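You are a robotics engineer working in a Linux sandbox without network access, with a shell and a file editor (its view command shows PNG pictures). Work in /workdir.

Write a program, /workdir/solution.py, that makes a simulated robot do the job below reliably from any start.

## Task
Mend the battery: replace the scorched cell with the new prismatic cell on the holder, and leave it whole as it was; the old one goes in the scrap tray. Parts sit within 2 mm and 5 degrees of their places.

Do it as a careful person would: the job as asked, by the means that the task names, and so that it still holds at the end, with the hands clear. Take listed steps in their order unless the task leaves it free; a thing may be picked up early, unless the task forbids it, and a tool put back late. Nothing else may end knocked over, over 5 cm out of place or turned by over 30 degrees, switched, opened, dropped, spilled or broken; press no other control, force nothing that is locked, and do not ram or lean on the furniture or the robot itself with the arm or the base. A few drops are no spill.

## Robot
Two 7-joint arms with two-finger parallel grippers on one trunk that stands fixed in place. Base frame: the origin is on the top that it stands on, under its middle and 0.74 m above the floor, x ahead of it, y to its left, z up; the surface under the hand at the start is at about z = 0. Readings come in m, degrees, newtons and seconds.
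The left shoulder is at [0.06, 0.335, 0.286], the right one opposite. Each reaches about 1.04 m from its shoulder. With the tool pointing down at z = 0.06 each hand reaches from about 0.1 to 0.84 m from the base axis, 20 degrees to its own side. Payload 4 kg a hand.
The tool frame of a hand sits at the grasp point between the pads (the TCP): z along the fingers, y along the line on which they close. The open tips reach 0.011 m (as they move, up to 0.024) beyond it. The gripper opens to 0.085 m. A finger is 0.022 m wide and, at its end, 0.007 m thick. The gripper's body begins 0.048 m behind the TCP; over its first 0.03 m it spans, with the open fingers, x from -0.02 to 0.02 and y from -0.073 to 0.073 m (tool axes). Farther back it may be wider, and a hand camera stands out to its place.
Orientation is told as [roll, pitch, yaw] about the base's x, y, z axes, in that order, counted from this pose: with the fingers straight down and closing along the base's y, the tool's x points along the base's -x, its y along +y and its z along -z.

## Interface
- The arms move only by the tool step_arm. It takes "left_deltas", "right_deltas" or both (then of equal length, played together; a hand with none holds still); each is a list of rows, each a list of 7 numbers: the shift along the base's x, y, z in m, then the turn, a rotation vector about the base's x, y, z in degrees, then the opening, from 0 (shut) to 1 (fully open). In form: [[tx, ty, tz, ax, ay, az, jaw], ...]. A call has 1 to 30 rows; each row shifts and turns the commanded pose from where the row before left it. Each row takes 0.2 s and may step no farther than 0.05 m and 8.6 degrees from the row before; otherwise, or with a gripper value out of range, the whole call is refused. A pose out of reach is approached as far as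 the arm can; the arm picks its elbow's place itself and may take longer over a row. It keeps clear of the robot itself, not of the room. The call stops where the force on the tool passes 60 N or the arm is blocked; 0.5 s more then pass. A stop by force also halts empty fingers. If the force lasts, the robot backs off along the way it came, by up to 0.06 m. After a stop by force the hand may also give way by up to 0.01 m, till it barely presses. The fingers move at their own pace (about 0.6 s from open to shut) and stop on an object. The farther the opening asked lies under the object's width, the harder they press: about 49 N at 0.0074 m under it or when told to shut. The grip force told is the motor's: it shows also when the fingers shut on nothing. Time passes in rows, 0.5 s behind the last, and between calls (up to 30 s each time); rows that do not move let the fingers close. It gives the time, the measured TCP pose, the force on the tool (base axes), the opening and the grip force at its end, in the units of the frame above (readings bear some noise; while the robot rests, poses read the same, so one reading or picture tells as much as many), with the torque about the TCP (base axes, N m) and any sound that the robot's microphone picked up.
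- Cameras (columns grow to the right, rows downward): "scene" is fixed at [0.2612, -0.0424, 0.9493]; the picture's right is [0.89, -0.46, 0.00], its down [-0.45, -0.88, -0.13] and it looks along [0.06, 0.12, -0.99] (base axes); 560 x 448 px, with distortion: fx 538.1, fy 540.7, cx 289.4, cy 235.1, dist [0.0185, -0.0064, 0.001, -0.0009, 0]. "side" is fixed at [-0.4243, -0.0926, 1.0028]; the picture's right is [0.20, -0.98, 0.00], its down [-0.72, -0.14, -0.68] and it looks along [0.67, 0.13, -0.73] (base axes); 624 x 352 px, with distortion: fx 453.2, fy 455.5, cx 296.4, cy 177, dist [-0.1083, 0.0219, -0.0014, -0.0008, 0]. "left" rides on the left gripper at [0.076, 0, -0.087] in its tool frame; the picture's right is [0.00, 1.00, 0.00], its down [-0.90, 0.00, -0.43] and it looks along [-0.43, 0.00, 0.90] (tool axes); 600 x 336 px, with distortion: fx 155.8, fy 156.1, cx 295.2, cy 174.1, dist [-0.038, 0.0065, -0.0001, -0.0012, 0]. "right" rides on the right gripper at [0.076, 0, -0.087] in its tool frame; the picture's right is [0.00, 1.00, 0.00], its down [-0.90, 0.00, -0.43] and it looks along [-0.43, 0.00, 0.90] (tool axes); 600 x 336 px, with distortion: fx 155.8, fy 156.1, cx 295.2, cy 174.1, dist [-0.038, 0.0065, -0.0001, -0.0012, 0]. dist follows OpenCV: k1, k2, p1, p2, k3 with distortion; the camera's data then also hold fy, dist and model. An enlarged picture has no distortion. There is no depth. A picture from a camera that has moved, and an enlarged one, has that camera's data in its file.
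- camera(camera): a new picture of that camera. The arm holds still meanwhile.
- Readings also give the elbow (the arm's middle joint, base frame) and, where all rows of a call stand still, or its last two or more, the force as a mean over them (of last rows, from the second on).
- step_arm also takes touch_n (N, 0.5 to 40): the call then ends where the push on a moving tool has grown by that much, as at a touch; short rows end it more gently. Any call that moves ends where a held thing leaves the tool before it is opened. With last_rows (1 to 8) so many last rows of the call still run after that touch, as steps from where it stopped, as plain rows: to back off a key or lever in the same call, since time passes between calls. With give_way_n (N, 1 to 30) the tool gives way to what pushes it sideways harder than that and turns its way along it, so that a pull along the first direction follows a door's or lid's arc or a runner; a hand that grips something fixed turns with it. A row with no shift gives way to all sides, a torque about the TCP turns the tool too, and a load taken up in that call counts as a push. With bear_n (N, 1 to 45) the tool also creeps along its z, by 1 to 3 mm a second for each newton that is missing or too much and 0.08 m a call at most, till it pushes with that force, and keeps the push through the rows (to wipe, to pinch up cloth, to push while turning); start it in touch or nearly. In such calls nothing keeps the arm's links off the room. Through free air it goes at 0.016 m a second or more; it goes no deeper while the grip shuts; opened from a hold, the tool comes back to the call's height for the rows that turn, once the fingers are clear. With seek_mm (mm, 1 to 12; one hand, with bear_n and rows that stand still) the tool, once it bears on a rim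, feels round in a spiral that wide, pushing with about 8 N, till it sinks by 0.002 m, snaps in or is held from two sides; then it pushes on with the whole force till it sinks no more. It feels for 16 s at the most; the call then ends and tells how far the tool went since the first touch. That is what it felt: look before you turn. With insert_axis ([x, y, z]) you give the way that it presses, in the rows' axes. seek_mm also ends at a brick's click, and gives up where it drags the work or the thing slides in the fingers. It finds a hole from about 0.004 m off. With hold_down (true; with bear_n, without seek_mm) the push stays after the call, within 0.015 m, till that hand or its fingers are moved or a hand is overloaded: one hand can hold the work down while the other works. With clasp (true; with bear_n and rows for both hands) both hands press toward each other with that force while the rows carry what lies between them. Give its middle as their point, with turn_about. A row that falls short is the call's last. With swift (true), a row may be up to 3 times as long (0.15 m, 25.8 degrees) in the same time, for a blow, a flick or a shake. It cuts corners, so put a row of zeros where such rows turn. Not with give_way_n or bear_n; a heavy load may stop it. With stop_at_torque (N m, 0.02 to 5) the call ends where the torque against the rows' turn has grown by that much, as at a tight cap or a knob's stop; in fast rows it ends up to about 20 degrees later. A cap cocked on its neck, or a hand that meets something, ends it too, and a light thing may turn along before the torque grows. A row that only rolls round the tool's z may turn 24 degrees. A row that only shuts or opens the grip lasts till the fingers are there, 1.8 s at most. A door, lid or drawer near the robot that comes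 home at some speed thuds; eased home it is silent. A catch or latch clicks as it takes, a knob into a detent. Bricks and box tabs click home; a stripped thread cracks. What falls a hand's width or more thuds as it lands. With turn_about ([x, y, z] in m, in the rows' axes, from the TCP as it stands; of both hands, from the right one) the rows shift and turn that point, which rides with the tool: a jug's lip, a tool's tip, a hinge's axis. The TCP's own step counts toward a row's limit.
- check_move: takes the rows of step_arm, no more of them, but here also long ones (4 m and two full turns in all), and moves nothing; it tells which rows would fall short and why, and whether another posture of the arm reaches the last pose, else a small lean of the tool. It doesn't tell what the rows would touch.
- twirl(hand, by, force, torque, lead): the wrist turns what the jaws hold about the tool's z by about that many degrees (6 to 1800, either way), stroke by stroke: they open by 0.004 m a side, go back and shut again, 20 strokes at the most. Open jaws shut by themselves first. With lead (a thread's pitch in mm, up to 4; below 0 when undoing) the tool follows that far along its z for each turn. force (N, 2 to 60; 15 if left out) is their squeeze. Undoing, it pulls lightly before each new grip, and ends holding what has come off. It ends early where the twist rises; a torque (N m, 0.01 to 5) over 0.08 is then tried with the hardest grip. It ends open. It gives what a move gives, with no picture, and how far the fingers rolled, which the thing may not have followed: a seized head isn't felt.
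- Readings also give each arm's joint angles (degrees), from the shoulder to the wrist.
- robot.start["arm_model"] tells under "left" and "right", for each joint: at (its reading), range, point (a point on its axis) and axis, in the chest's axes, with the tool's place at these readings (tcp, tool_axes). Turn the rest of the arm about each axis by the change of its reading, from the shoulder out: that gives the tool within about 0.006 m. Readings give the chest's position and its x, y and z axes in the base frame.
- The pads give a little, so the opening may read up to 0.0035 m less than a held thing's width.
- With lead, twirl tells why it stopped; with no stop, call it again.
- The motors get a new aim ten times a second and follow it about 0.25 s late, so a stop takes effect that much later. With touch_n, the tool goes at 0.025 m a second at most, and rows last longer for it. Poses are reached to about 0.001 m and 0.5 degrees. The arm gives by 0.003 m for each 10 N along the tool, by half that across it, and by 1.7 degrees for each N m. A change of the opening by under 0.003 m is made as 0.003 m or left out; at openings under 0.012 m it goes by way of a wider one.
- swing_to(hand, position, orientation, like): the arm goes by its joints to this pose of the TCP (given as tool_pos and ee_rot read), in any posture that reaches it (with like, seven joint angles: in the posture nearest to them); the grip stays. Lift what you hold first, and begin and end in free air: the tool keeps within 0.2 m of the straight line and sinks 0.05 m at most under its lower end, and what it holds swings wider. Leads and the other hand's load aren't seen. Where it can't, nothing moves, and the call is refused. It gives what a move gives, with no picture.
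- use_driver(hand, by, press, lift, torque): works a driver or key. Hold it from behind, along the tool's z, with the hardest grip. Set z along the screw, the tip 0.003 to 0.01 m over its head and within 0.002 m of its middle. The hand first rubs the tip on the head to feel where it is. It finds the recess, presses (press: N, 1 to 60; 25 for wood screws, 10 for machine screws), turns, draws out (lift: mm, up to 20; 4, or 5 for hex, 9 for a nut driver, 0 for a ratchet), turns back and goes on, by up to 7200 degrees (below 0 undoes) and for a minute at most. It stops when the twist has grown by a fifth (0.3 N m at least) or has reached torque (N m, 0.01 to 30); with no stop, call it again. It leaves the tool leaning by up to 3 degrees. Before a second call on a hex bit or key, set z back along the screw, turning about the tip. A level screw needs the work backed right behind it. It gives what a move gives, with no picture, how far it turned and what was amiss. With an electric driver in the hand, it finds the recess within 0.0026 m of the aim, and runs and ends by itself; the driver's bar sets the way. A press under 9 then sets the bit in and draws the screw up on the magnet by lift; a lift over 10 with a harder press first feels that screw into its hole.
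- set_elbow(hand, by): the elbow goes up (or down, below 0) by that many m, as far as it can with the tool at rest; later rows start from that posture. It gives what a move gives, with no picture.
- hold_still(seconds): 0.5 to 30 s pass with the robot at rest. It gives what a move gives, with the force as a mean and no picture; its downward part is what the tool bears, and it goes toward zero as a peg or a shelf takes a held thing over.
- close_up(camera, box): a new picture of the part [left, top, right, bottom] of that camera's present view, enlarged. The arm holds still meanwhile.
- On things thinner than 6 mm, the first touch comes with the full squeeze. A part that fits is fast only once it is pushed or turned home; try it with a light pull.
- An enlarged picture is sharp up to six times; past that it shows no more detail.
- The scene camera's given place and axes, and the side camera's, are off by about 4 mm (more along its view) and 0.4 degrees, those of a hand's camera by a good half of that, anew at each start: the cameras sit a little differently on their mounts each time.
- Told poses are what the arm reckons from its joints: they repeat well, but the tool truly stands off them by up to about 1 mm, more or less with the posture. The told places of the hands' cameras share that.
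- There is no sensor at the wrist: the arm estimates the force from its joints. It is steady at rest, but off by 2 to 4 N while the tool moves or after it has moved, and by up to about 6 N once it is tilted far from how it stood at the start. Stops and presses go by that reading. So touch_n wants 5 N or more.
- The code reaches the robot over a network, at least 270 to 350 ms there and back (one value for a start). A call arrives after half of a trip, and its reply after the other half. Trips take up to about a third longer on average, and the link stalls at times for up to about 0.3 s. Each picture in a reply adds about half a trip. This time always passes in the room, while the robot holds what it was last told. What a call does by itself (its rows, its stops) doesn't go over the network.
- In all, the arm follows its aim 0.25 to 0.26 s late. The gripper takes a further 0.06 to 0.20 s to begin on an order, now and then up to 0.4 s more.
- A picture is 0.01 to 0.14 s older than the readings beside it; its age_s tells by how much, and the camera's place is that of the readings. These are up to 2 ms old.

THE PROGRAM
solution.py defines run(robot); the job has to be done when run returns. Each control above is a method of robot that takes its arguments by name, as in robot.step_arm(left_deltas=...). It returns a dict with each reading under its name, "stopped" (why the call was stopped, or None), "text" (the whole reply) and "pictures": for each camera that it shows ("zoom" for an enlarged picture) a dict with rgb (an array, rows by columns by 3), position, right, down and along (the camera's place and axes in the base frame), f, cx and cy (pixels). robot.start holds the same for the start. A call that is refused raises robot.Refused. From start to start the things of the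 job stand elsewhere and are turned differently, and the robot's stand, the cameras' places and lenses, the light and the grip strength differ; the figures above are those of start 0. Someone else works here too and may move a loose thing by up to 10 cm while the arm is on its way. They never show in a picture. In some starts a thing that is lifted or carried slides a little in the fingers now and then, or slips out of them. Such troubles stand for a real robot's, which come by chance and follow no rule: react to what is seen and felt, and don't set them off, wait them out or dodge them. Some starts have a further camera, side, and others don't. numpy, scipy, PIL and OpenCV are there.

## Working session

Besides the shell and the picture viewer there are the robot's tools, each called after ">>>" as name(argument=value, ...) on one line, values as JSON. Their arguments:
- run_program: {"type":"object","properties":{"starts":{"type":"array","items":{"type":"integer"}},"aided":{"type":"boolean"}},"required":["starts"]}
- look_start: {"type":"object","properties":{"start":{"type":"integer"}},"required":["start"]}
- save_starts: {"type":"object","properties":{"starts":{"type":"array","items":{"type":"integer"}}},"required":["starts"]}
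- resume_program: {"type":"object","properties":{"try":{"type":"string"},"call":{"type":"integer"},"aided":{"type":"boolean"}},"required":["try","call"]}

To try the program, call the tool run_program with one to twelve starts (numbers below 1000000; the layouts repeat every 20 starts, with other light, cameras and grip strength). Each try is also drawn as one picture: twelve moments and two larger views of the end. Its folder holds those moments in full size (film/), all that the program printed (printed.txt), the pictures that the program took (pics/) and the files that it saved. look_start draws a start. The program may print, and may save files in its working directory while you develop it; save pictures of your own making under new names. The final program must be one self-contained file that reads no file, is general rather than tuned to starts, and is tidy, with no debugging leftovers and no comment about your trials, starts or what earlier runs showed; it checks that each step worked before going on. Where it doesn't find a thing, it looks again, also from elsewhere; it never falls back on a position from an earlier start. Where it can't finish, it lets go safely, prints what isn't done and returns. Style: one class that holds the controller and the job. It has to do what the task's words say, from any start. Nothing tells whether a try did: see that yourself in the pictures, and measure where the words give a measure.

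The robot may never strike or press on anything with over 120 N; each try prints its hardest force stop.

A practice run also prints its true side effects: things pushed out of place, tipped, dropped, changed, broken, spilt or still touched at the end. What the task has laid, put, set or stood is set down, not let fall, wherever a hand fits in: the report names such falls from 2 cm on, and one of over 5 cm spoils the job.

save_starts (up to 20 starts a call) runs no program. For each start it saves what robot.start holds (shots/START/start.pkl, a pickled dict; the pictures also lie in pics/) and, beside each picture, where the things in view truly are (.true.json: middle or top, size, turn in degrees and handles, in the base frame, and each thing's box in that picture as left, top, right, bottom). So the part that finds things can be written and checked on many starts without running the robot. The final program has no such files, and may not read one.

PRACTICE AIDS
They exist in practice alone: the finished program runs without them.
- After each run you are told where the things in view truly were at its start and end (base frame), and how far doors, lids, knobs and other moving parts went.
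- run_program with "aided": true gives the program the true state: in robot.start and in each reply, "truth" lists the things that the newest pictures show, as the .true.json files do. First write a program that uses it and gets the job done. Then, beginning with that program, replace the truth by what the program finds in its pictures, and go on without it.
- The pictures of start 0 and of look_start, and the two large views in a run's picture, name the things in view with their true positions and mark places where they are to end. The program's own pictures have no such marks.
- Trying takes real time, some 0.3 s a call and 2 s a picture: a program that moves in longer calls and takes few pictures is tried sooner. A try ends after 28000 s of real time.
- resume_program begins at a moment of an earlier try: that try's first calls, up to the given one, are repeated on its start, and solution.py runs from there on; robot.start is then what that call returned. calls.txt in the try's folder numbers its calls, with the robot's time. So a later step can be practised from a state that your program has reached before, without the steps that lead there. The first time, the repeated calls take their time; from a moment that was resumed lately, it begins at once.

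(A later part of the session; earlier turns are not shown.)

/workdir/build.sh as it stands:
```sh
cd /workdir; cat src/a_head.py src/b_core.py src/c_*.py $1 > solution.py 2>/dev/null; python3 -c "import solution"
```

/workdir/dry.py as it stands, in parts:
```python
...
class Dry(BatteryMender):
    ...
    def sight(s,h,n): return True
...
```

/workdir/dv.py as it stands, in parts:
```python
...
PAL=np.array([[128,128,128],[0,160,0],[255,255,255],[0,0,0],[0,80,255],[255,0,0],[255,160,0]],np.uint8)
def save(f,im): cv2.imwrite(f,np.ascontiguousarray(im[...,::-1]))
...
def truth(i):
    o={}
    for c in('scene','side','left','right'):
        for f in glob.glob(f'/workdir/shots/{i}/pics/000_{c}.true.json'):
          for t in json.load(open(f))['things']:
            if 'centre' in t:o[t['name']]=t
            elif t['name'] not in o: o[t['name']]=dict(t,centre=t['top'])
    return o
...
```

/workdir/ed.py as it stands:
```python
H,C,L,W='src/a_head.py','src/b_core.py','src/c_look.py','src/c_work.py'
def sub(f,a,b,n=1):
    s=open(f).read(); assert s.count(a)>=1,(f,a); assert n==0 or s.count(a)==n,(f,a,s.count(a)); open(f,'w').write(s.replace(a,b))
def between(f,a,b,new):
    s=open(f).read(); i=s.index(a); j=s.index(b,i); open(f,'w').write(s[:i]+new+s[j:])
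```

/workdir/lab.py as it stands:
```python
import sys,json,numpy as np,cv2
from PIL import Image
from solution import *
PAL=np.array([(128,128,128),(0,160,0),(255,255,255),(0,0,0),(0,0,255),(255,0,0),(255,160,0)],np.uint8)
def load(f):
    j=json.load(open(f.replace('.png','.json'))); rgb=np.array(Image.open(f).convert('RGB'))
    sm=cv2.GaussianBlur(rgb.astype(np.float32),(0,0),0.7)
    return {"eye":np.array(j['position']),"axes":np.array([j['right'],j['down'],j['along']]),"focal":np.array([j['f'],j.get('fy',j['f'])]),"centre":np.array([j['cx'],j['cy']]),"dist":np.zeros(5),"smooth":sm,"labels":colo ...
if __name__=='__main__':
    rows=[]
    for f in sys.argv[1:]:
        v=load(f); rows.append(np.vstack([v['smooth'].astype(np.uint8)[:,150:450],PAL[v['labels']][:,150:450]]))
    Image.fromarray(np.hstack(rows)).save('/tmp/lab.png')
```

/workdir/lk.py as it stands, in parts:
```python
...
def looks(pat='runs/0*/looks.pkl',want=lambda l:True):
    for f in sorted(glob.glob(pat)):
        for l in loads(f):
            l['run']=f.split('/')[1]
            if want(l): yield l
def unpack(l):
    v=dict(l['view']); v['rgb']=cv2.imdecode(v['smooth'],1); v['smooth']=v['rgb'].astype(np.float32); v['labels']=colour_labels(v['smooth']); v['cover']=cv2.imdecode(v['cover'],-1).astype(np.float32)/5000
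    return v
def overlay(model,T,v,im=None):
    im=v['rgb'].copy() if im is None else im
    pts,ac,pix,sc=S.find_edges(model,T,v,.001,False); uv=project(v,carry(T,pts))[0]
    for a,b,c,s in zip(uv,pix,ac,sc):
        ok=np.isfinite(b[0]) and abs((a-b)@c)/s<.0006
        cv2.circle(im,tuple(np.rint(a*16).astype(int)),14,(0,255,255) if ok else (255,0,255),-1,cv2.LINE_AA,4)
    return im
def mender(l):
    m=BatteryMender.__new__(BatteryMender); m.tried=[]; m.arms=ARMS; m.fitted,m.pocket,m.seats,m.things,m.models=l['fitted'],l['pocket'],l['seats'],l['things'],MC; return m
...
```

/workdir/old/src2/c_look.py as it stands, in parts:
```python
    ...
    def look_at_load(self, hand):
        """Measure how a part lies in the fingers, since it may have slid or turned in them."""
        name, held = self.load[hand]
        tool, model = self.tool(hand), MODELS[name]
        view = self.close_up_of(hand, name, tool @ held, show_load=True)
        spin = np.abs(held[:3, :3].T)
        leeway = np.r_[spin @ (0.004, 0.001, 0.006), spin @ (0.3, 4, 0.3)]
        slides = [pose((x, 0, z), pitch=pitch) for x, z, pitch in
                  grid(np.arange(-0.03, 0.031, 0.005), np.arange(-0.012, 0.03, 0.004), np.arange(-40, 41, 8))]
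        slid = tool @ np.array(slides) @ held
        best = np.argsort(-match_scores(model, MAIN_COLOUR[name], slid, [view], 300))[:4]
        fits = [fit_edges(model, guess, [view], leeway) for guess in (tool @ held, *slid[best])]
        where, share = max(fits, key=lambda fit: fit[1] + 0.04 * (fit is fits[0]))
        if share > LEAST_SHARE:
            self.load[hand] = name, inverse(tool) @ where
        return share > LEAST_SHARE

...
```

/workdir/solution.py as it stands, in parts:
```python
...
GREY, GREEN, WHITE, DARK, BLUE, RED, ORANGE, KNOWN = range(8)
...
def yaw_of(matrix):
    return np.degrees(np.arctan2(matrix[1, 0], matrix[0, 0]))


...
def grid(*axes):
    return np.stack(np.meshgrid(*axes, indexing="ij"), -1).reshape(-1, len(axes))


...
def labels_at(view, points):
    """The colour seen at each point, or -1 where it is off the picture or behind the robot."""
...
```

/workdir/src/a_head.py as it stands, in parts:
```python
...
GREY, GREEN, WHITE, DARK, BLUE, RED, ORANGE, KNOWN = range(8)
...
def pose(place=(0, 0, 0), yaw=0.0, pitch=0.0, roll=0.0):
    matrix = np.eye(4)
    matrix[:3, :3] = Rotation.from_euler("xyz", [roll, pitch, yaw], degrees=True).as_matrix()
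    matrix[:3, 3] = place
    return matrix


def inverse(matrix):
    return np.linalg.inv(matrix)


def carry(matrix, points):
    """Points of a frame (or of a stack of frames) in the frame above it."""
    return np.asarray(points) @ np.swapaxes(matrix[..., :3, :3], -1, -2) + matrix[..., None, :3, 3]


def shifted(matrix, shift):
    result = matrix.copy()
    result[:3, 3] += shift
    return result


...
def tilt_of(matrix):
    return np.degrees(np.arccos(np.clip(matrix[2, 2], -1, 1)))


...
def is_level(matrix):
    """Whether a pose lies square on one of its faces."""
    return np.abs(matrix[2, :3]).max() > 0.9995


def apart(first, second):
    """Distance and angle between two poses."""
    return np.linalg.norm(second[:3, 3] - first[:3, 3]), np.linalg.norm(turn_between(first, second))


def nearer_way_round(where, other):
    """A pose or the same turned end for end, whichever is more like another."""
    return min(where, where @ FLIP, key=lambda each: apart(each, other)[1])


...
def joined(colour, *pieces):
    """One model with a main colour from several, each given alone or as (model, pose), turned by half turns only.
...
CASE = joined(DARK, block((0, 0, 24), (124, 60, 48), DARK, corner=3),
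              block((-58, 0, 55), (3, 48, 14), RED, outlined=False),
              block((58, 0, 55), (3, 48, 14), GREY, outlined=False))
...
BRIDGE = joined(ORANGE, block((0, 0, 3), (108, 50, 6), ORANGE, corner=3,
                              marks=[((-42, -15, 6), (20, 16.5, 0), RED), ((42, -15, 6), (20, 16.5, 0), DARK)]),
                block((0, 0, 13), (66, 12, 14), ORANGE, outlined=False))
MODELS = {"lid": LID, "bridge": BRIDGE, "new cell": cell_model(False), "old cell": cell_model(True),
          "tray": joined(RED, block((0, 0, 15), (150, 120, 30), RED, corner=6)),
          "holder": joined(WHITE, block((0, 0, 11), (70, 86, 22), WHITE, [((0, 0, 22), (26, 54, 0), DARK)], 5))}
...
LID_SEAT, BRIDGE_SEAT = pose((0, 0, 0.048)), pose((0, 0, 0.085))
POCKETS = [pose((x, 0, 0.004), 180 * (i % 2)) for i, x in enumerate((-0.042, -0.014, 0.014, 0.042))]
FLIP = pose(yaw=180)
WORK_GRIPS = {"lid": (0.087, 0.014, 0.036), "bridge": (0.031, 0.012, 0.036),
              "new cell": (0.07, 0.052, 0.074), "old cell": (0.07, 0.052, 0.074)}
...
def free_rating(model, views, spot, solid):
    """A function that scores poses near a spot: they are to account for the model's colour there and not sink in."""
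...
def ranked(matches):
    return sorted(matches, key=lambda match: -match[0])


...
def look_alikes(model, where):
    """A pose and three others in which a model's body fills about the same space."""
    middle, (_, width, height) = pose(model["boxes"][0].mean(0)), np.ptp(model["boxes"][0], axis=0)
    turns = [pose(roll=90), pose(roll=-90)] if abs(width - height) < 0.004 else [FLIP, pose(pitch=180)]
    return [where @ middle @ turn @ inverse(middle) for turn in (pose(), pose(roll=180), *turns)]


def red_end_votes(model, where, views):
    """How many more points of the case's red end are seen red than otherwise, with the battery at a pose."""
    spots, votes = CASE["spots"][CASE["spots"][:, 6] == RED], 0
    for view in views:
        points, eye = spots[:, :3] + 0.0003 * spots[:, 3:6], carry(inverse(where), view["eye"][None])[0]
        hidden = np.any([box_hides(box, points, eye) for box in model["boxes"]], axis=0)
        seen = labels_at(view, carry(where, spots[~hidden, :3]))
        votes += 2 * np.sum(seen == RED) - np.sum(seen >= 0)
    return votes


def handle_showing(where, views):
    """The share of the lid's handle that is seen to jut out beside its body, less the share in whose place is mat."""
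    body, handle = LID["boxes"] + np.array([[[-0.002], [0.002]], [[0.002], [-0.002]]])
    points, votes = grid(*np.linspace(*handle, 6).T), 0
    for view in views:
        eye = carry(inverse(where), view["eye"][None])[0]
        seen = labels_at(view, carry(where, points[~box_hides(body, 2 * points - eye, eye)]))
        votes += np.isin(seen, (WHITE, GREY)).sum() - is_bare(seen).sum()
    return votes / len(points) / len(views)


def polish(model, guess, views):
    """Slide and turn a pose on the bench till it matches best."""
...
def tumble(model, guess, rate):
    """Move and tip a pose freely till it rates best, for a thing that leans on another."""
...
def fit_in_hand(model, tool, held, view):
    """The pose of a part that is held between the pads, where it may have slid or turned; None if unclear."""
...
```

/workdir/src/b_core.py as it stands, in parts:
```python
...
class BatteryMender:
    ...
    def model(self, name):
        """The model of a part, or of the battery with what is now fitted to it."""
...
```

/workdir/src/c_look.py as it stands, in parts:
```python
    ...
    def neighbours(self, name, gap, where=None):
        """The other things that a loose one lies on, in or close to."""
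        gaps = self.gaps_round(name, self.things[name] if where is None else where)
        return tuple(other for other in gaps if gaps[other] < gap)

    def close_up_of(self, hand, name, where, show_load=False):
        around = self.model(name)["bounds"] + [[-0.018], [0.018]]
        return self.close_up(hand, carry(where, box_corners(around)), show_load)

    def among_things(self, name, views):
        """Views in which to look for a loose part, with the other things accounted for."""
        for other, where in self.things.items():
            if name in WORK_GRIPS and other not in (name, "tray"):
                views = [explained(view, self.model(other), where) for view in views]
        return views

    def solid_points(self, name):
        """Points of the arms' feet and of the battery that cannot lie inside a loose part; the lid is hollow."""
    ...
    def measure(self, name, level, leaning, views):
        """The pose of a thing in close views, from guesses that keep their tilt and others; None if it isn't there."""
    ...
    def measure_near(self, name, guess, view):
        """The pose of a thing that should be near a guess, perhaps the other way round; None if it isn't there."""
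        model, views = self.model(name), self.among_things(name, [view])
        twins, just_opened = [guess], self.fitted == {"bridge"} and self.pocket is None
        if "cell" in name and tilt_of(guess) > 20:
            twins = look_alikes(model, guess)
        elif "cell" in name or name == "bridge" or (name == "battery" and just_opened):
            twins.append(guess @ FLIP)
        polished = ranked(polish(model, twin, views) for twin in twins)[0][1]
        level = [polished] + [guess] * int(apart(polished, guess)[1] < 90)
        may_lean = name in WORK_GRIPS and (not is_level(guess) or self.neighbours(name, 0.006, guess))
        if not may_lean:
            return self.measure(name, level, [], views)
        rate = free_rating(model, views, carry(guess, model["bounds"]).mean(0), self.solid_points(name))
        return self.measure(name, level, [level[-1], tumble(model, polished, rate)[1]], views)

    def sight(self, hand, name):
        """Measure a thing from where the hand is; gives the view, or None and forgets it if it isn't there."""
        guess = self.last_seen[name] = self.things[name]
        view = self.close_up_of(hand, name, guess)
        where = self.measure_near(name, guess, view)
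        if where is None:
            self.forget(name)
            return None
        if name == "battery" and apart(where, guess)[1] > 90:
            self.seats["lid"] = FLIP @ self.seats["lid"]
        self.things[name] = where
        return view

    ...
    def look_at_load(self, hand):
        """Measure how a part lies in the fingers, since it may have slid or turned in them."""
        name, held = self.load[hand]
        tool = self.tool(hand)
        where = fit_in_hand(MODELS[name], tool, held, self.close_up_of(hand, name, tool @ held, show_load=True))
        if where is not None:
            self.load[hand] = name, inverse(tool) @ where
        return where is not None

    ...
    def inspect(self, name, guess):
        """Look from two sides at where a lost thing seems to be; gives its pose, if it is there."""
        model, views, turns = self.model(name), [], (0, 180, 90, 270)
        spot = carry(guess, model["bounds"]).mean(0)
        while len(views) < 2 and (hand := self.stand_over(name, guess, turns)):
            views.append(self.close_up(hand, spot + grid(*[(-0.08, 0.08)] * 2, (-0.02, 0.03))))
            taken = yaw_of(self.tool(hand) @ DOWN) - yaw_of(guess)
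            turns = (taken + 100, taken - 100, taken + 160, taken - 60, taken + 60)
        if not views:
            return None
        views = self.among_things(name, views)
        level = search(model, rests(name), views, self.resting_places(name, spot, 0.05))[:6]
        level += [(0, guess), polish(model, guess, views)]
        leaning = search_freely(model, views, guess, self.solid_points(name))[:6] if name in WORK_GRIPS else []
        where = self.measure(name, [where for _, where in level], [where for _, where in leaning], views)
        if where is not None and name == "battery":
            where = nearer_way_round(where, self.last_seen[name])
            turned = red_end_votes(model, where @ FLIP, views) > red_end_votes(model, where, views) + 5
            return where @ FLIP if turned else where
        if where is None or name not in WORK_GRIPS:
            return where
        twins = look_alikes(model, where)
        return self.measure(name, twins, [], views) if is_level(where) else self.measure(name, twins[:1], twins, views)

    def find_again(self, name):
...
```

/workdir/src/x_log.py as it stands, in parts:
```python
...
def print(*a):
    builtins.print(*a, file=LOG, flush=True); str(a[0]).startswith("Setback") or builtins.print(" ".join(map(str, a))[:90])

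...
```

```bash
cd /workdir && python3 - <<'EOF'
from ed import *
sub(H,'''def red_end_votes(model, where, views):
    """How many more points of the case's red end are seen red than otherwise, with the battery at a pose."""
    spots, votes = CASE["spots"][CASE["spots"][:, 6] == RED], 0
''','''def red_votes(model, where, views):
    """How many more of a model's red points are seen red than otherwise; the red marks tell its ends apart."""
    spots, votes = model["spots"][model["spots"][:, 6] == RED], 0
''')
sub(L,'red_end_votes','red_votes',0)
sub(L,'''        polished = ranked(polish(model, twin, views) for twin in twins)[0][1]
''','''        matches = [polish(model, twin, views) for twin in twins]
        polished = ranked((score + 0.02 * red_votes(model, where, views), where) for score, where in matches)[0][1]
''')
EOF
sh build.sh; cat > marg.py <<'EOF'
from lk import *
R={}
def margin(m,g,v):
    a,b=polish(m,g,v),polish(m,g@FLIP,v); return a[0]-b[0],red_votes(m,a[1],v)-red_votes(m,b[1],v)
for L in looks('runs/0[23]*/looks.pkl',lambda l:l['kind']=='look' and l['result'] is not None):
    n=L['name']
    if not(n=='battery' and L['fitted']=={'bridge'} and L['pocket'] is None or n in('bridge','new cell','old cell') and tilt_of(L['result'])<20): continue
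    m=mender(L); g=nearer_way_round(L['guess'],L['result'])
    if apart(g,L['result'])[1]>30: continue
    s,r=margin(m.model(n),g,m.among_things(n,[unpack(L)]))
    R.setdefault(n,[]).append((s+.02*r,s,r,L['run']+':%d'%L['n']))
for k,r in R.items():
    r.sort(); print(k,len(r),'median %.3f'%r[len(r)//2][0],['%.3f=%.3f,%d %s'%x for x in r[:5]])
from lab import load
M=joined(WHITE,CASE,*[(MODELS['new cell'],s) for s in POCKETS],(BRIDGE,BRIDGE_SEAT)); rng=np.random.default_rng(1)
v=load('runs/041_start64/pics/120_zoom.png'); T=pose((.2544,-.0492,.001),-134.6)
print([round(s+.02*r,2) for s,r in (margin(M,shifted(T@pose(yaw=rng.normal(0,.5)),rng.normal(0,.0012,3)),[v]) for k in range(20))])
EOF
OMP_NUM_THREADS=1 timeout 550 python3 marg.py
```

```text
bridge 65 median 0.594 ['0.422=0.142,14 025_start27:130', '0.428=0.188,12 036_start1:113', '0.442=0.162,14 021_start18:36', '0.449=0.189,13 028_start37:436', '0.457=0.197,13 026_start34:296']
battery 73 median 1.190 ['0.041=0.001,2 030_start13:515', '0.267=0.127,7 035_start55:111', '0.297=0.037,13 030_start13:403', '0.312=0.112,10 030_start46:291', '0.312=0.072,12 030_start0:428']
old cell 27 median 0.265 ['0.076=-0.004,4 023_start22:152', '0.166=0.046,6 023_start26:163', '0.173=0.053,6 025_start27:201', '0.181=0.061,6 028_start35:213', '0.184=0.064,6 036_start12:158']
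new cell 55 median 0.293 ['0.012=0.012,0 036_start12:213', '0.042=0.042,0 022_start33:284', '0.045=0.045,0 036_start1:390', '0.155=0.035,6 036_start1:310', '0.227=0.027,10 025_start27:209']
[np.float64(0.99), np.float64(1.06), np.float64(1.13), np.float64(1.37), np.float64(1.29), np.float64(0.46), np.float64(0.97), np.float64(-0.34), np.float64(0.03), np.float64(1.06), np.float64(1.25), np.float64(0.96), np.float64(-0.03), np.float64(1.29), np.float64(1.29), np.float64(0.92), np.float64(1.05), np.float64(-0.11), np.float64(1.02), np.float64(1.06)]
```

```bash
cd /workdir && cat > marg2.py <<'EOF'
from lk import *
from PIL import Image
R={}; ims=[]
W=('030_start13:515','036_start12:213','022_start33:284','036_start1:390','023_start22:152','036_start1:310')
for L in looks('runs/0[23]*/looks.pkl',lambda l:l['kind']=='look' and l['result'] is not None):
    n=L['name']; tag=L['run']+':%d'%L['n']
    if not(n=='battery' and 'lid' not in L['fitted'] or n in('bridge','new cell','old cell') and tilt_of(L['result'])<20): continue
    m=mender(L); g=L['result']; u=unpack(L); v=m.among_things(n,[u]); M=m.model(n)
    a,b=red_votes(M,g,v),red_votes(M,g@FLIP,v)
    R.setdefault(n+('' if n!='battery' else ' '+','.join(sorted(L['fitted']))+str(L['pocket'] is None)),[]).append((a-b,a,b,tag))
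    if tag in W: ims.append(np.vstack([overlay(M,g,u)[:,120:480],np.array(PAL,np.uint8)[v[0]['labels']%8][:,120:480]//(1+(u['cover'][:,120:480,None]<8))])); print(tag,n,a,b)
for k,r in R.items():
    r.sort(); print(k,len(r),'median',r[len(r)//2][0],['%d=%d,%d %s'%x for x in r[:5]])
Image.fromarray(np.hstack(ims).astype(np.uint8)).resize((300*len(ims),560)).save('/tmp/w.png')
EOF
OMP_NUM_THREADS=1 timeout 550 python3 marg2.py
```

```text
Traceback (most recent call last):
  File "/workdir/marg2.py", line 11, in <module>
    if tag in W: ims.append(np.vstack([overlay(M,g,u)[:,120:480],np.array(PAL,np.uint8)[v[0]['labels']%8][:,120:480]//(1+(u['cover'][:,120:480,None]<8))])); print(tag,n,a,b)
                                                                 ~~~~~~~~~~~~~~~~~~~~~~^^^^^^^^^^^^^^^^^^
IndexError: index 7 is out of bounds for axis 0 with size 7
```

View /tmp/w.png

```text
The path /tmp/w.png does not exist. Please provide a valid path.
```

```bash
cd /workdir && sed -i "s/\['labels'\]%8/['labels']%KNOWN/" marg2.py && OMP_NUM_THREADS=1 timeout 550 python3 marg2.py
```

```text
022_start33:284 new cell 0 0
023_start22:152 old cell 5 -5
030_start13:515 battery 13 -14
036_start1:310 new cell 5 -5
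036_start1:390 new cell 0 0
036_start12:213 new cell 0 0
bridge 65 median 20 ['12=0,-12 036_start1:113', '16=8,-8 036_start1:593', '18=6,-12 025_start27:130', '18=8,-10 021_start18:36', '18=8,-10 025_start29:365']
battery new cellFalse 49 median 11 ['3=19,16 025_start25:342', '3=21,18 025_start30:268', '3=25,22 037_start15:302', '4=17,13 028_start35:272', '4=26,22 023_start23:268']
battery bridge,new cellFalse 49 median 29 ['10=2,-8 022_start20:331', '10=2,-8 022_start20:346', '21=2,-19 036_start12:415', '21=9,-12 026_start34:562', '23=-2,-25 028_start37:522']
battery bridgeTrue 73 median 67 ['24=7,-17 035_start3:358', '25=3,-22 030_start0:125', '25=10,-15 035_start8:200', '25=10,-15 035_start8:99', '26=6,-20 030_start13:403']
battery True 26 median 22 ['11=18,7 034_start55:159', '11=20,9 022_start28:112', '11=31,20 025_start34:137', '12=20,8 036_start15:123', '12=22,10 028_start40:147']
battery old cellFalse 62 median 41 ['20=38,18 028_start37:243', '23=41,18 036_start10:164', '27=47,20 028_start37:234', '38=38,0 026_start34:179', '40=-4,-44 025_start29:217']
old cell 27 median 10 ['10=5,-5 022_start20:155', '10=5,-5 022_start22:153', '10=5,-5 022_start23:260', '10=5,-5 022_start28:150', '10=5,-5 022_start32:152']
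new cell 55 median 10 ['0=0,0 022_start33:284', '0=0,0 036_start12:213', '0=0,0 036_start1:390', '10=5,-5 022_start20:160', '10=5,-5 022_start22:158']
battery False 28 median 25 ['14=9,-5 028_start35:228', '15=16,1 025_start30:180', '16=11,-5 025_start25:305', '16=15,-1 024_start22:219', '16=19,3 034_start55:211']
```

View /tmp/w.png

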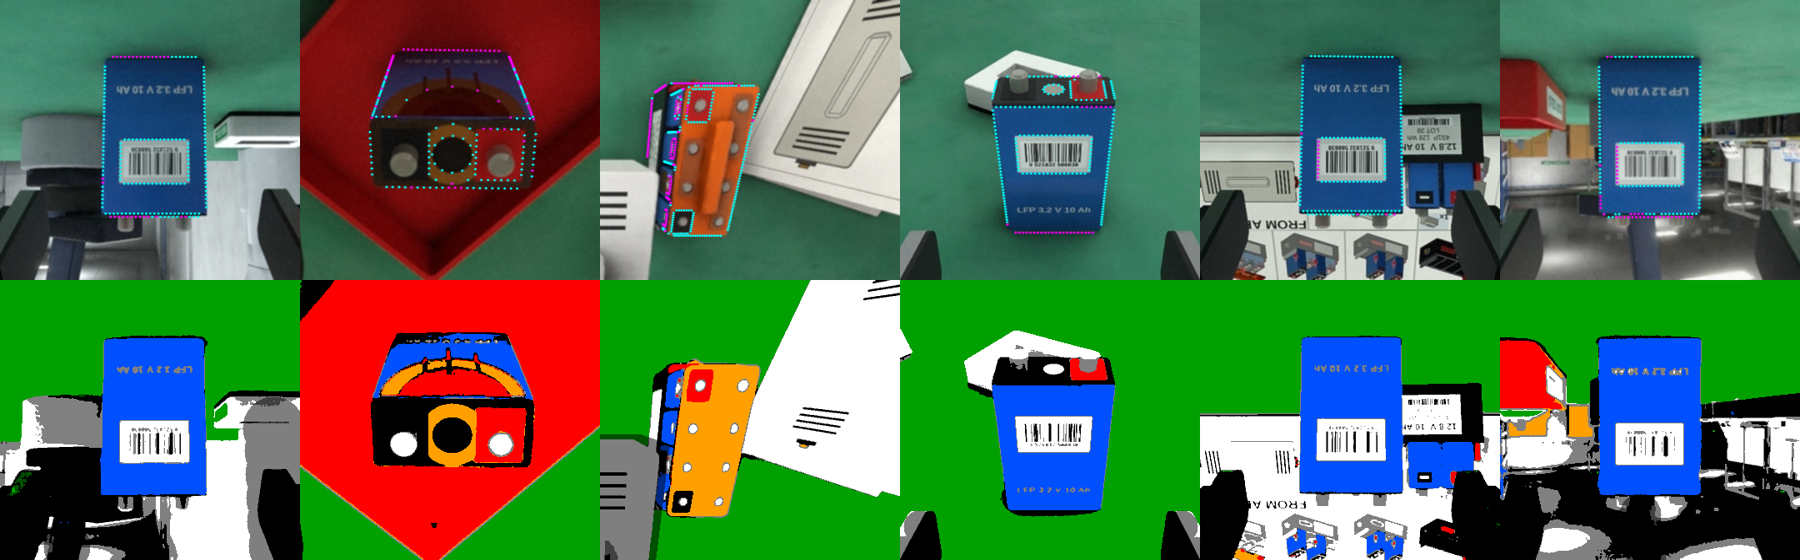

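```bash
cd /workdir && python3 - <<'EOF'
from ed import *
sub(H,'''def handle_showing(where, views):''','''def right_way_round(model, where, views):
    """A pose, turned end for end if the model's red marks clearly show at the other end."""
    return where @ FLIP if red_votes(model, where @ FLIP, views) > red_votes(model, where, views) + 5 else where


def handle_showing(where, views):''')
sub(H,'''are seen red than otherwise; the red marks tell its ends apart."""''','''are seen red than otherwise."""''')
between(L,'''        model, views = self.model(name), self.among_things(name, [view])
        twins, just''','    def sight(self','''        model, views, twins = self.model(name), self.among_things(name, [view]), [guess]
        just_opened = name == "battery" and "lid" not in self.fitted and self.pocket is None
        if "cell" in name and tilt_of(guess) > 20:
            twins = look_alikes(model, guess)
        elif "cell" in name or name == "bridge" or just_opened:
            twins.append(guess @ FLIP)
        polished = ranked(polish(model, twin, views) for twin in twins)[0][1]
        level, leaning = [polished] + [guess] * int(polished[:3, 2] @ guess[:3, 2] > 0), []
        if name in WORK_GRIPS and (not is_level(guess) or self.neighbours(name, 0.006, guess)):
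            rate = free_rating(model, views, carry(guess, model["bounds"]).mean(0), self.solid_points(name))
            leaning = [level[-1], tumble(model, polished, rate)[1]]
        where = self.measure(name, level, leaning, views)
        if where is None or len(twins) == 1:
            return where
        return right_way_round(model, nearer_way_round(where, guess), views)

''')
sub(L,'''            where = nearer_way_round(where, self.last_seen[name])
            turned = red_votes(model, where @ FLIP, views) > red_votes(model, where, views) + 5
            return where @ FLIP if turned else where
''','''            return right_way_round(model, nearer_way_round(where, self.last_seen[name]), views)
''')
sub(L,'''        return self.measure(name, twins, [], views) if is_level(where) else self.measure(name, twins[:1], twins, views)
''','''        where = self.measure(name, *((twins, []) if is_level(where) else (twins[:1], twins)), views)
        return None if where is None else right_way_round(model, where, views)
''')
sub(L,'''        where = fit_in_hand(MODELS[name], tool, held, self.close_up_of(hand, name, tool @ held, show_load=True))
        if where is not None:
            self.load[hand] = name, inverse(tool) @ where
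''','''        view = self.close_up_of(hand, name, tool @ held, show_load=True)
        where = fit_in_hand(MODELS[name], tool, held, view)
        if where is not None:
            self.load[hand] = name, inverse(tool) @ right_way_round(MODELS[name], where, [view])
''')
EOF
sh build.sh; cat > marg3.py <<'EOF'
from lk import *
R={}
for L in looks('runs/0[23]*/looks.pkl',lambda l:l['kind']=='load' and l['name']!='lid'):
    n=L['name']; g=L['tool']@L['result']; v=[unpack(L)]; M=MODELS[n]; a,b=red_votes(M,g,v),red_votes(M,g@FLIP,v)
    R.setdefault(n,[]).append((a-b,a,b,L['run']+':%d'%L['n']))
for k,r in R.items():
    r.sort(); print('in hand',k,len(r),'median',r[len(r)//2][0],['%d=%d,%d %s'%x for x in r[:7]],flush=True)
R={}
for L in looks('runs/0[23]*/looks.pkl',lambda l:l['kind']=='inspect' and l['result'] is not None and l['name']!='lid'):
    n=L['name']; m=mender(L); g=L['result']; v=m.among_things(n,[unpack(dict(view=x)) for x in L['views']]); M=m.model(n); a,b=red_votes(M,g,v),red_votes(M,g@FLIP,v)
    R.setdefault(n,[]).append((a-b,a,b,L['run']+':%d'%L['n']))
for k,r in R.items():
    r.sort(); print('inspect',k,len(r),'median',r[len(r)//2][0],['%d=%d,%d %s'%x for x in r[:5]],flush=True)
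EOF
cat > marg4.py <<'EOF'
from lk import *
import collections
C=collections.Counter()
for L in looks('runs/0[23]*/looks.pkl',lambda l:l['kind']=='look' and l['result'] is not None):
    n=L['name']; tag=L['run']+':%d'%L['n']
    if not(n=='battery' and 'lid' not in L['fitted'] and L['pocket'] is None or n in('bridge','new cell','old cell')): continue
    m=mender(L); g=nearer_way_round(L['guess'],L['result']); v=unpack(L)
    for k,gg in (('same',g),('flipped',g@FLIP)):
        r=m.measure_near(n,gg,v); d=None if r is None else apart(r,L['result'])
        ok=d is not None and d[0]<.003 and d[1]<4; C[n,k,ok]+=1
        if not ok: print(tag,n,k,d and '%.1f mm %.0f deg'%(1000*d[0],d[1]),'tilt %.0f'%tilt_of(g),flush=True)
print(C)
EOF
(OMP_NUM_THREADS=1 timeout 560 python3 marg4.py > /tmp/m4.txt 2>&1 &); OMP_NUM_THREADS=1 timeout 300 python3 marg3.py; while pgrep -f marg4.py >/dev/null; do sleep 5; done; cat /tmp/m4.txt
```

```text
in hand bridge 117 median 10 ['-10=0,10 025_start29:356', '-8=0,8 025_start29:350', '-8=0,8 036_start1:583', '-6=0,6 025_start30:236', '-6=0,6 036_start1:586', '-3=-1,2 021_start18:27', '-2=0,2 021_start18:19']
in hand old cell 30 median 10 ['6=1,-5 022_start23:164', '8=3,-5 022_start23:159', '10=5,-5 022_start20:149', '10=5,-5 022_start22:145', '10=5,-5 022_start23:250', '10=5,-5 022_start23:252', '10=5,-5 022_start28:142']
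in hand new cell 122 median 10 ['0=-5,-5 036_start1:349', '0=-5,-5 036_start1:352', '0=0,0 022_start33:212', '0=0,0 022_start33:236', '0=0,0 022_start33:239', '0=0,0 022_start33:273', '0=0,0 022_start33:276']
inspect battery 7 median 12 ['-12=20,32 028_start40:263', '0=0,0 028_start37:113', '0=0,0 028_start40:62', '12=26,14 028_start35:145', '28=32,4 028_start36:256']
inspect tray 3 median 0 ['0=504,504 028_start35:196', '0=504,504 028_start37:279', '0=504,504 028_start40:191']
inspect bridge 45 median 0 ['0=0,0 036_start12:306', '0=0,0 036_start15:121', '0=0,0 036_start15:243', '0=0,0 036_start15:267', '0=0,0 036_start15:291']
inspect new cell 9 median 6 ['-6=-11,-5 030_start13:316', '-6=-11,-5 036_start1:338', '-6=-6,0 036_start12:184', '-6=-6,0 036_start1:282', '6=-5,-11 030_start13:256']
020_start18:12 bridge flipped 0.1 mm 180 deg tilt 141
021_start18:12 bridge flipped 0.1 mm 180 deg tilt 141
022_start33:200 new cell flipped 0.5 mm 180 deg tilt 90
022_start33:205 new cell flipped 0.0 mm 180 deg tilt 90
022_start33:222 new cell flipped 0.2 mm 180 deg tilt 90
022_start33:229 new cell flipped 0.2 mm 180 deg tilt 90
022_start33:258 new cell flipped 0.4 mm 180 deg tilt 90
022_start33:266 new cell flipped 0.2 mm 180 deg tilt 90
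022_start33:284 new cell flipped 0.4 mm 180 deg tilt 0
025_start29:343 bridge flipped 0.2 mm 180 deg tilt 142
025_start30:229 bridge flipped 0.2 mm 180 deg tilt 142
030_start13:292 new cell same 0.2 mm 180 deg tilt 90
030_start13:292 new cell flipped 0.2 mm 180 deg tilt 90
036_start1:342 new cell flipped 0.3 mm 177 deg tilt 88
036_start1:360 new cell flipped 0.1 mm 180 deg tilt 90
036_start1:367 new cell flipped 0.1 mm 180 deg tilt 90
036_start1:390 new cell flipped 0.3 mm 179 deg tilt 0
036_start1:556 bridge flipped 0.2 mm 180 deg tilt 142
036_start1:577 bridge flipped 1.5 mm 180 deg tilt 140
036_start12:195 new cell flipped 0.0 mm 180 deg tilt 90
036_start12:213 new cell flipped 0.8 mm 179 deg tilt 0
037_start15:255 bridge flipped 0.0 mm 180 deg tilt 142
Counter({('battery', 'same', np.True_): 99, ('battery', 'flipped', np.True_): 99, ('bridge', 'same', np.True_): 72, ('new cell', 'same', np.True_): 69, ('bridge', 'flipped', np.True_): 65, ('new cell', 'flipped', np.True_): 56, ('old cell', 'same', np.True_): 27, ('old cell', 'flipped', np.True_): 27, ('new cell', 'flipped', np.False_): 14, ('bridge', 'flipped', np.False_): 7, ('new cell', 'same', np.False_): 1})
```

```bash
cd /workdir && grep -E "^\[26[0-9] " runs/028_start40/log.txt | cut -c1-230; grep -hE "^\[(350|356) " runs/025_start29/log.txt | cut -c1-200; grep -hE "^\[(583|586) " runs/036_start1/log.txt | cut -c1-200;  grep -hE "^\[236 " runs/025_start30/log.txt | cut -c1-200; grep -hE "^\[(292|316|256) " runs/030_start13/log.txt | cut -c1-260; grep -hE "^\[(338|282) " runs/036_start1/log.txt | cut -c1-260; grep -hE "^\[184 " runs/036_start12/log.txt | cut -c1-260
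```

```text
[263 520s] inspect battery [354.  18.   0.] [0.62, 0.62, 0.61, 0.11, 0.16, 0.07] d[ 0.  -0.9 -0.3] yaw-179.9 tilt0.0/0.0 BAD
[263 520s] find_again battery (array([355. ,  17.1,  -0.3]), 0, (), 'd[ 0.  -0.9 -0.3] yaw0.1 tilt0.0/0.0') TRUE [([0.355, 0.018, 0.031], -107.0, 0), ([0.261, 0.211, 0.039], -48.0, 0)]
[350 724s] load left bridge [0.82, 0.1, 0.5, 0.72, 0.12]  slid [ 1.  -0.6 -2.1] [-0.   0.2 -0.1] d[-0.9 -0.2  2.5] yaw-179.5 tilt89.9/89.0
[356 742s] load left bridge [0.98, 0.2, 0.15, 0.2, 0.98]  slid [1.3 0.2 1.7] [-0.  -1.3 -0. ] d[-0.3 -1.1  0.7] yaw179.5 tilt55.1/54.0
[583 1245s] load right bridge [0.79, 0.23, 0.1, 0.3, 0.79]  slid [ 1.2 -0.4 -0.9] [-0.  -0.2 -0. ] d[-1.7 -0.5 -1.7] yaw180.0 tilt91.2/90.0
[586 1251s] load right bridge [0.77, 0.45, 0.35, 0.42, 0.47]  slid [-0.2  0.1 -0. ] [-0.  -0.6 -0. ] d[-0.2 -1.1 -1.5] yaw-179.7 tilt54.7/54.0
[236 466s] load left bridge [0.84, 0.1, 0.23, 0.17, 0.33]  slid [ 0.6 -0.5 -2.8] [-0.   0.  -0.1] d[1.3 0.7 0.8] yaw180.0 tilt90.0/89.0
[256 528s] inspect new cell [ -17.8 -133.9   12. ] [0.63, 0.62, 0.62, 0.3, 0.35, 0.13, 0.67, 0.67, 0.61, 0.64, 0.61, 0.73, 0.73, 0.75, 0.46, 0.74, 0.46] d[0.5 0.2 2. ] yaw167.1 tilt85.9/90.0
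[256 528s] find_again new cell (array([ -17.6, -134. ,   10.9]), 86, (), 'd[0.5 0.2 2. ] yaw167.1 tilt85.9/90.0') TRUE [([0.285, -0.109, 0.048], -128.0, 0), ([0.267, -0.13, 0.048], 52.0, 0), ([-0.058, -0.116, 0.012], 156.0, 90), ([0.233, -0.175, 0.048], 52.0, 
[292 623s] look new cell [0.7] moved 1.9 d[-0.5  0.8  1.6] yaw173.3 tilt90.0/90.0
[316 682s] inspect new cell [521.3  94.6  12. ] [0.7, 0.71, 0.12, 0.07, 0.04, 0.05, 0.82, 0.78, 0.79, 0.8, 0.75, 0.74, 0.73, 0.77, 0.5, 0.79, 0.5] d[-0.5  0.1  1.3] yaw110.5 tilt88.4/90.0
[316 682s] find_again new cell (array([519.1,  94.7,  12.1]), 88, (), 'd[-0.5  0.1  1.3] yaw110.5 tilt88.4/90.0') TRUE [([0.285, -0.109, 0.048], -128.0, 0), ([0.267, -0.13, 0.048], 52.0, 0), ([0.562, 0.083, 0.012], -15.0, 90), ([0.233, -0.175, 0.048], 52.0, 0)
[282 548s] inspect new cell [ 288.7 -201.2   12. ] [0.69, 0.68, 0.2, 0.05, 0.16, 0.04, 0.68, 0.68, 0.68, 0.69, 0.69, 0.68, 0.69, 0.68, 0.68, 0.46, 0.68, 0.45] d[-0.7  0.5  0.4] yaw86.9 tilt90.0/90.0
[282 548s] find_again new cell (array([ 288.4, -199.9,   12.4]), 90, (), 'd[-0.7  0.5  0.4] yaw86.9 tilt90.0/90.0') TRUE [([0.476, -0.073, 0.048], -94.0, 0), ([0.474, -0.101, 0.048], 86.0, 0), ([0.268, -0.239, 0.012], -119.0, 90), ([0.47, -0.157, 0.048], 86.0,
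[338 668s] inspect new cell [ 431.7 -263.7   12. ] [0.66, 0.65, 0.65, 0.47, 0.04, 0.47, 0.66, 0.66, 0.8, 0.81, 0.79, 0.8, 0.81, 0.79, 0.79, 0.79, 0.46, 0.78, 0.46] d[-1.6  0.7 -0.1] yaw53.1 tilt87.7/90.0
[338 668s] find_again new cell (array([ 433.6, -259.3,   10.2]), 88, ('battery',), 'd[-1.6  0.7 -0.1] yaw53.1 tilt87.7/90.0') TRUE [([0.476, -0.073, 0.048], -94.0, 0), ([0.474, -0.101, 0.048], 86.0, 0), ([0.463, -0.226, 0.012], 52.0, 90), ([0.47, -0.157, 0.048
[184 351s] inspect new cell [ 236.6 -133.8   12. ] [0.74, 0.74, 0.44, 0.43, 0.11, 0.05, 0.72, 0.74, 0.71, 0.73, 0.69, 0.69, 0.71, 0.77, 0.73, 0.45, 0.74, 0.45] d[-0.7 -1.2 -0.2] yaw-155.9 tilt90.0/90.0
[184 351s] find_again new cell (array([ 235.3, -135. ,   11.8]), 90, ('tray',), 'd[-0.7 -1.2 -0.2] yaw-155.9 tilt90.0/90.0') TRUE [([0.346, 0.026, 0.048], -79.0, 0), ([0.351, -0.002, 0.048], 102.0, 0), ([0.232, -0.09, 0.012], 95.0, 90), ([0.364, -0.056, 0.048]
```

```bash
cd /workdir && cat > dirchk.py <<'EOF'
"""direction of the refitted bridge in a try's last pictures, against the layout's true battery direction"""
import glob
from lab import *
from dv import truth
def bridge_yaw(v,z=0.091):
    m=cv2.morphologyEx((v['labels']==ORANGE).astype(np.uint8),cv2.MORPH_OPEN,np.ones((3,3))); n,l,st,_=cv2.connectedComponentsWithStats(m)
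    if n<2: return None
    r,c=np.nonzero(l==1+st[1:,4].argmax()); rays=np.c_[(np.c_[c,r]-v['centre'])/v['focal'],np.ones(len(r))]@v['axes']
    P=v['eye']+rays*((z-v['eye'][2])/rays[:,2:]); (cx,cy),(w,h),a=cv2.minAreaRect(P[:,:2].astype(np.float32)*1000)
    if not(98<max(w,h)<122 and 44<min(w,h)<62): return None
    T=pose((cx/1000,cy/1000,z-.006),a+(90 if h>w else 0))
    s=[np.mean(labels_at(v,carry(t,grid(np.linspace(-.05,-.034,5),np.linspace(-.021,-.009,5),[.006])))==RED) for t in (T,T@FLIP)]
    return yaw_of((T,T@FLIP)[int(s[1]>s[0])]) if abs(s[0]-s[1])>.2 else None
for run in sys.argv[1:]:
    out=[]
    for d in sorted(glob.glob(f'runs/{run}_start*')):
        s=int(d.split('start')[-1]); z=sorted(glob.glob(d+'/pics/*_zoom.png')); y=None
        for f in z[::-1][:len(z)//2]:
            if (y:=bridge_yaw(load(f))) is not None: break
        out.append('%d:%s'%(s,'?' if y is None else '%+.0f'%((y-truth(s%20)['battery case']['yaw']+180)%360-180)))
    print(run,' '.join(out))
EOF
python3 dirchk.py 031 032 038 039 040 041; awk 'length>120{print FILENAME": "FNR}' solution.py; grep -c Logged solution.py; OMP_NUM_THREADS=1 python3 dry.py 4 | cut -c1-200; cp solution.py old/solution_v042.py; cp -r src old/src6
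```

```text
031 48:-1 49:-22 50:-0 51:+2 52:-0 53:+0
032 54:-1 55:-3 56:+1 57:+22 58:+0 59:-0
038 60:+1 61:-0 62:+1 63:-1 65:+22 66:-1
039 67:+0 68:-0 69:-22 70:+1 71:-1 72:+1
040 73:+1 74:+1 75:-1 76:+2 77:+0 78:+1 79:+2
041 1005:+20 1008:-2 1009:-22 1017:+2 64:-179
0
4 2 5s cpu 277s 139 calls 13 sw case:l38 lid:r0 set(0.33,0.22) case:l38 bridge:r0 set(0.19,0.13) case:l46 old cell:r0 set(0.51,0.16) new cell:r0 fit bridge:r0 fit lid:r0 fit | [] The battery is mended
```

>>> run_program(starts=[64,100,101,102,103,104])

```text
start 64: the program ran to its end; ended at 607 s after 315 calls; force stops 0; side effects: none; picture: runs/042_start64/film.png
truly, at the start (base frame, m): battery case middle [0.255, -0.051, 0.031], turned -135.0 degrees; prismatic cell middle [0.179, -0.03, 0.044], turned -21.0 degrees; battery case lid middle [0.255, -0.051, 0.087], turned -135.0 degrees; scrap tray top [0.509, 0.156, 0.004], turned -135.0 degrees; leaflet middle [0.519, -0.111, 0.133], turned -135.0 degrees; scrap tray middle [0.509, 0.156, 0.015], turned -135.0 degrees; holder middle [0.148, -0.177, 0.011], turned -135.0 degrees
truly, at the end (base frame, m): battery case middle [0.256, -0.049, 0.031], turned -135.0 degrees; prismatic cell middle [0.286, -0.02, 0.048], turned -135.0 degrees; prismatic cell middle [0.266, -0.04, 0.048], turned 45.0 degrees; prismatic cell middle [0.246, -0.059, 0.048], turned -135.0 degrees; prismatic cell middle [0.226, -0.079, 0.048], turned 45.0 degrees; contact bridge middle [0.256, -0.049, 0.095], turned -136.0 degrees; battery case lid middle [0.256, -0.049, 0.087], turned -135.0 degrees; scorched cell middle [0.51, 0.156, 0.048], turned -134.0 degrees; scrap tray top [0.509, 0.156, 0.004], turned -135.0 degrees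; leaflet middle [0.519, -0.111, 0.133], turned -135.0 degrees; holder middle [0.148, -0.177, 0.011], turned -135.0 degrees
Setback: the bridge slipped out of the right hand
Setback: the bridge is not where it was
The battery is mended.

start 100: the program ran to its end; ended at 542 s after 277 calls; force stops 0; side effects: none; picture: runs/042_start100/film.png
truly, at the start (base frame, m): battery case middle [0.361, -0.012, 0.031], turned -104.0 degrees; prismatic cell middle [0.247, 0.029, 0.044], turned 110.0 degrees; battery case lid middle [0.361, -0.012, 0.087], turned -104.0 degrees; scrap tray top [0.457, 0.155, 0.004], turned 151.0 degrees; leaflet middle [0.473, -0.18, 0.133], turned -133.0 degrees; scrap tray middle [0.457, 0.155, 0.015], turned 151.0 degrees; holder middle [0.219, -0.106, 0.011], turned -135.0 degrees
truly, at the end (base frame, m): battery case middle [0.362, -0.013, 0.031], turned -102.0 degrees; prismatic cell middle [0.371, 0.027, 0.048], turned -102.0 degrees; prismatic cell middle [0.36, -0.027, 0.048], turned -102.0 degrees; prismatic cell middle [0.354, -0.055, 0.048], turned 78.0 degrees; contact bridge middle [0.362, -0.013, 0.095], turned -102.0 degrees; battery case lid middle [0.362, -0.013, 0.087], turned -102.0 degrees; scorched cell middle [0.46, 0.154, 0.048], turned 150.0 degrees; scrap tray top [0.458, 0.155, 0.004], turned 151.0 degrees; leaflet middle [0.473, -0.18, 0.133], turned -133.0 degrees; holder middle [0.219, -0.106, 0.011], turned -135.0 degrees; scrap tray middle [0.458, 0.155, 0.015], turned 151.0 degrees; seal bin middle [0.233, -0.559, 0.025], turned -135.0 degrees
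Setback: the lid is not where it was
The battery is mended.

start 101: the program ran to its end; ended at 492 s after 269 calls; force stops 0; side effects: none; picture: runs/042_start101/film.png
truly, at the start (base frame, m): battery case middle [0.471, -0.115, 0.031], turned -95.0 degrees; prismatic cell middle [0.32, -0.177, 0.044], turned 48.0 degrees; battery case lid middle [0.471, -0.115, 0.087], turned -95.0 degrees; scrap tray top [0.45, 0.07, 0.004], turned -90.0 degrees; leaflet middle [0.673, -0.205, 0.133], turned -98.0 degrees; scrap tray middle [0.45, 0.07, 0.015], turned -90.0 degrees; holder middle [0.43, -0.42, 0.011], turned -90.0 degrees
truly, at the end (base frame, m): battery case middle [0.472, -0.112, 0.031], turned -95.0 degrees; prismatic cell middle [0.471, -0.125, 0.048], turned -95.0 degrees; battery case lid middle [0.472, -0.112, 0.087], turned -95.0 degrees; scorched cell middle [0.452, 0.07, 0.048], turned 89.0 degrees; scrap tray top [0.45, 0.07, 0.004], turned -90.0 degrees; holder middle [0.43, -0.42, 0.011], turned -90.0 degrees; leaflet middle [0.673, -0.205, 0.133], turned -98.0 degrees; scrap tray middle [0.45, 0.07, 0.015], turned -90.0 degrees
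The battery is mended.

start 102: the program ran to its end; ended at 476 s after 265 calls; force stops 0; side effects: none; picture: runs/042_start102/film.png
truly, at the start (base frame, m): battery case middle [0.348, 0.0, 0.031], turned -91.0 degrees; prismatic cell middle [0.247, -0.091, 0.044], turned -164.0 degrees; battery case lid middle [0.348, 0.0, 0.087], turned -91.0 degrees; scrap tray top [0.509, 0.156, 0.004], turned -135.0 degrees; leaflet middle [0.53, -0.213, 0.133], turned -145.0 degrees; scrap tray middle [0.509, 0.156, 0.015], turned -135.0 degrees; holder middle [0.148, -0.177, 0.011], turned -135.0 degrees
truly, at the end (base frame, m): battery case middle [0.35, -0.001, 0.031], turned -91.0 degrees; prismatic cell middle [0.35, -0.015, 0.048], turned -91.0 degrees; battery case lid middle [0.35, -0.001, 0.087], turned -91.0 degrees; scorched cell middle [0.515, 0.157, 0.048], turned -91.0 degrees; scrap tray top [0.51, 0.156, 0.004], turned -135.0 degrees; scrap tray middle [0.51, 0.156, 0.015], turned -135.0 degrees; seal bin middle [0.163, -0.629, 0.025], turned -135.0 degrees; leaflet middle [0.53, -0.213, 0.133], turned -145.0 degrees
The battery is mended.

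start 103: the program ran to its end; ended at 710 s after 370 calls; force stops 0; side effects: none; picture: runs/042_start103/film.png
truly, at the start (base frame, m): battery case middle [0.21, -0.171, 0.031], turned -110.0 degrees; prismatic cell middle [0.422, -0.383, 0.044], turned 65.0 degrees; battery case lid middle [0.21, -0.171, 0.087], turned -110.0 degrees; scrap tray top [0.35, 0.12, 0.004], turned -90.0 degrees; leaflet middle [0.567, -0.125, 0.133], turned -86.0 degrees; seal bin middle [0.66, -0.68, 0.025], turned -90.0 degrees; holder middle [0.33, -0.37, 0.011], turned -90.0 degrees; scrap tray middle [0.35, 0.12, 0.015], turned -90.0 degrees
truly, at the end (base frame, m): battery case middle [0.209, -0.174, 0.031], turned -110.0 degrees; prismatic cell middle [0.204, -0.187, 0.048], turned -110.0 degrees; battery case lid middle [0.209, -0.174, 0.087], turned -110.0 degrees; scorched cell middle [0.351, 0.12, 0.048], turned 135.0 degrees; scrap tray top [0.35, 0.12, 0.004], turned -90.0 degrees; holder middle [0.33, -0.37, 0.011], turned -90.0 degrees; scrap tray middle [0.35, 0.12, 0.015], turned -90.0 degrees
Setback: the old cell does not come off
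Setback: the lid does not go home
The battery is mended.

start 104: the simulator could not run this start; take another
```

```bash
cd /workdir && cmp solution.py old/solution_v042.py && echo unchanged && python3 dirchk.py 042
```

```text
unchanged
042 100:+2 101:-0 102:-0 103:-0 64:+0
```

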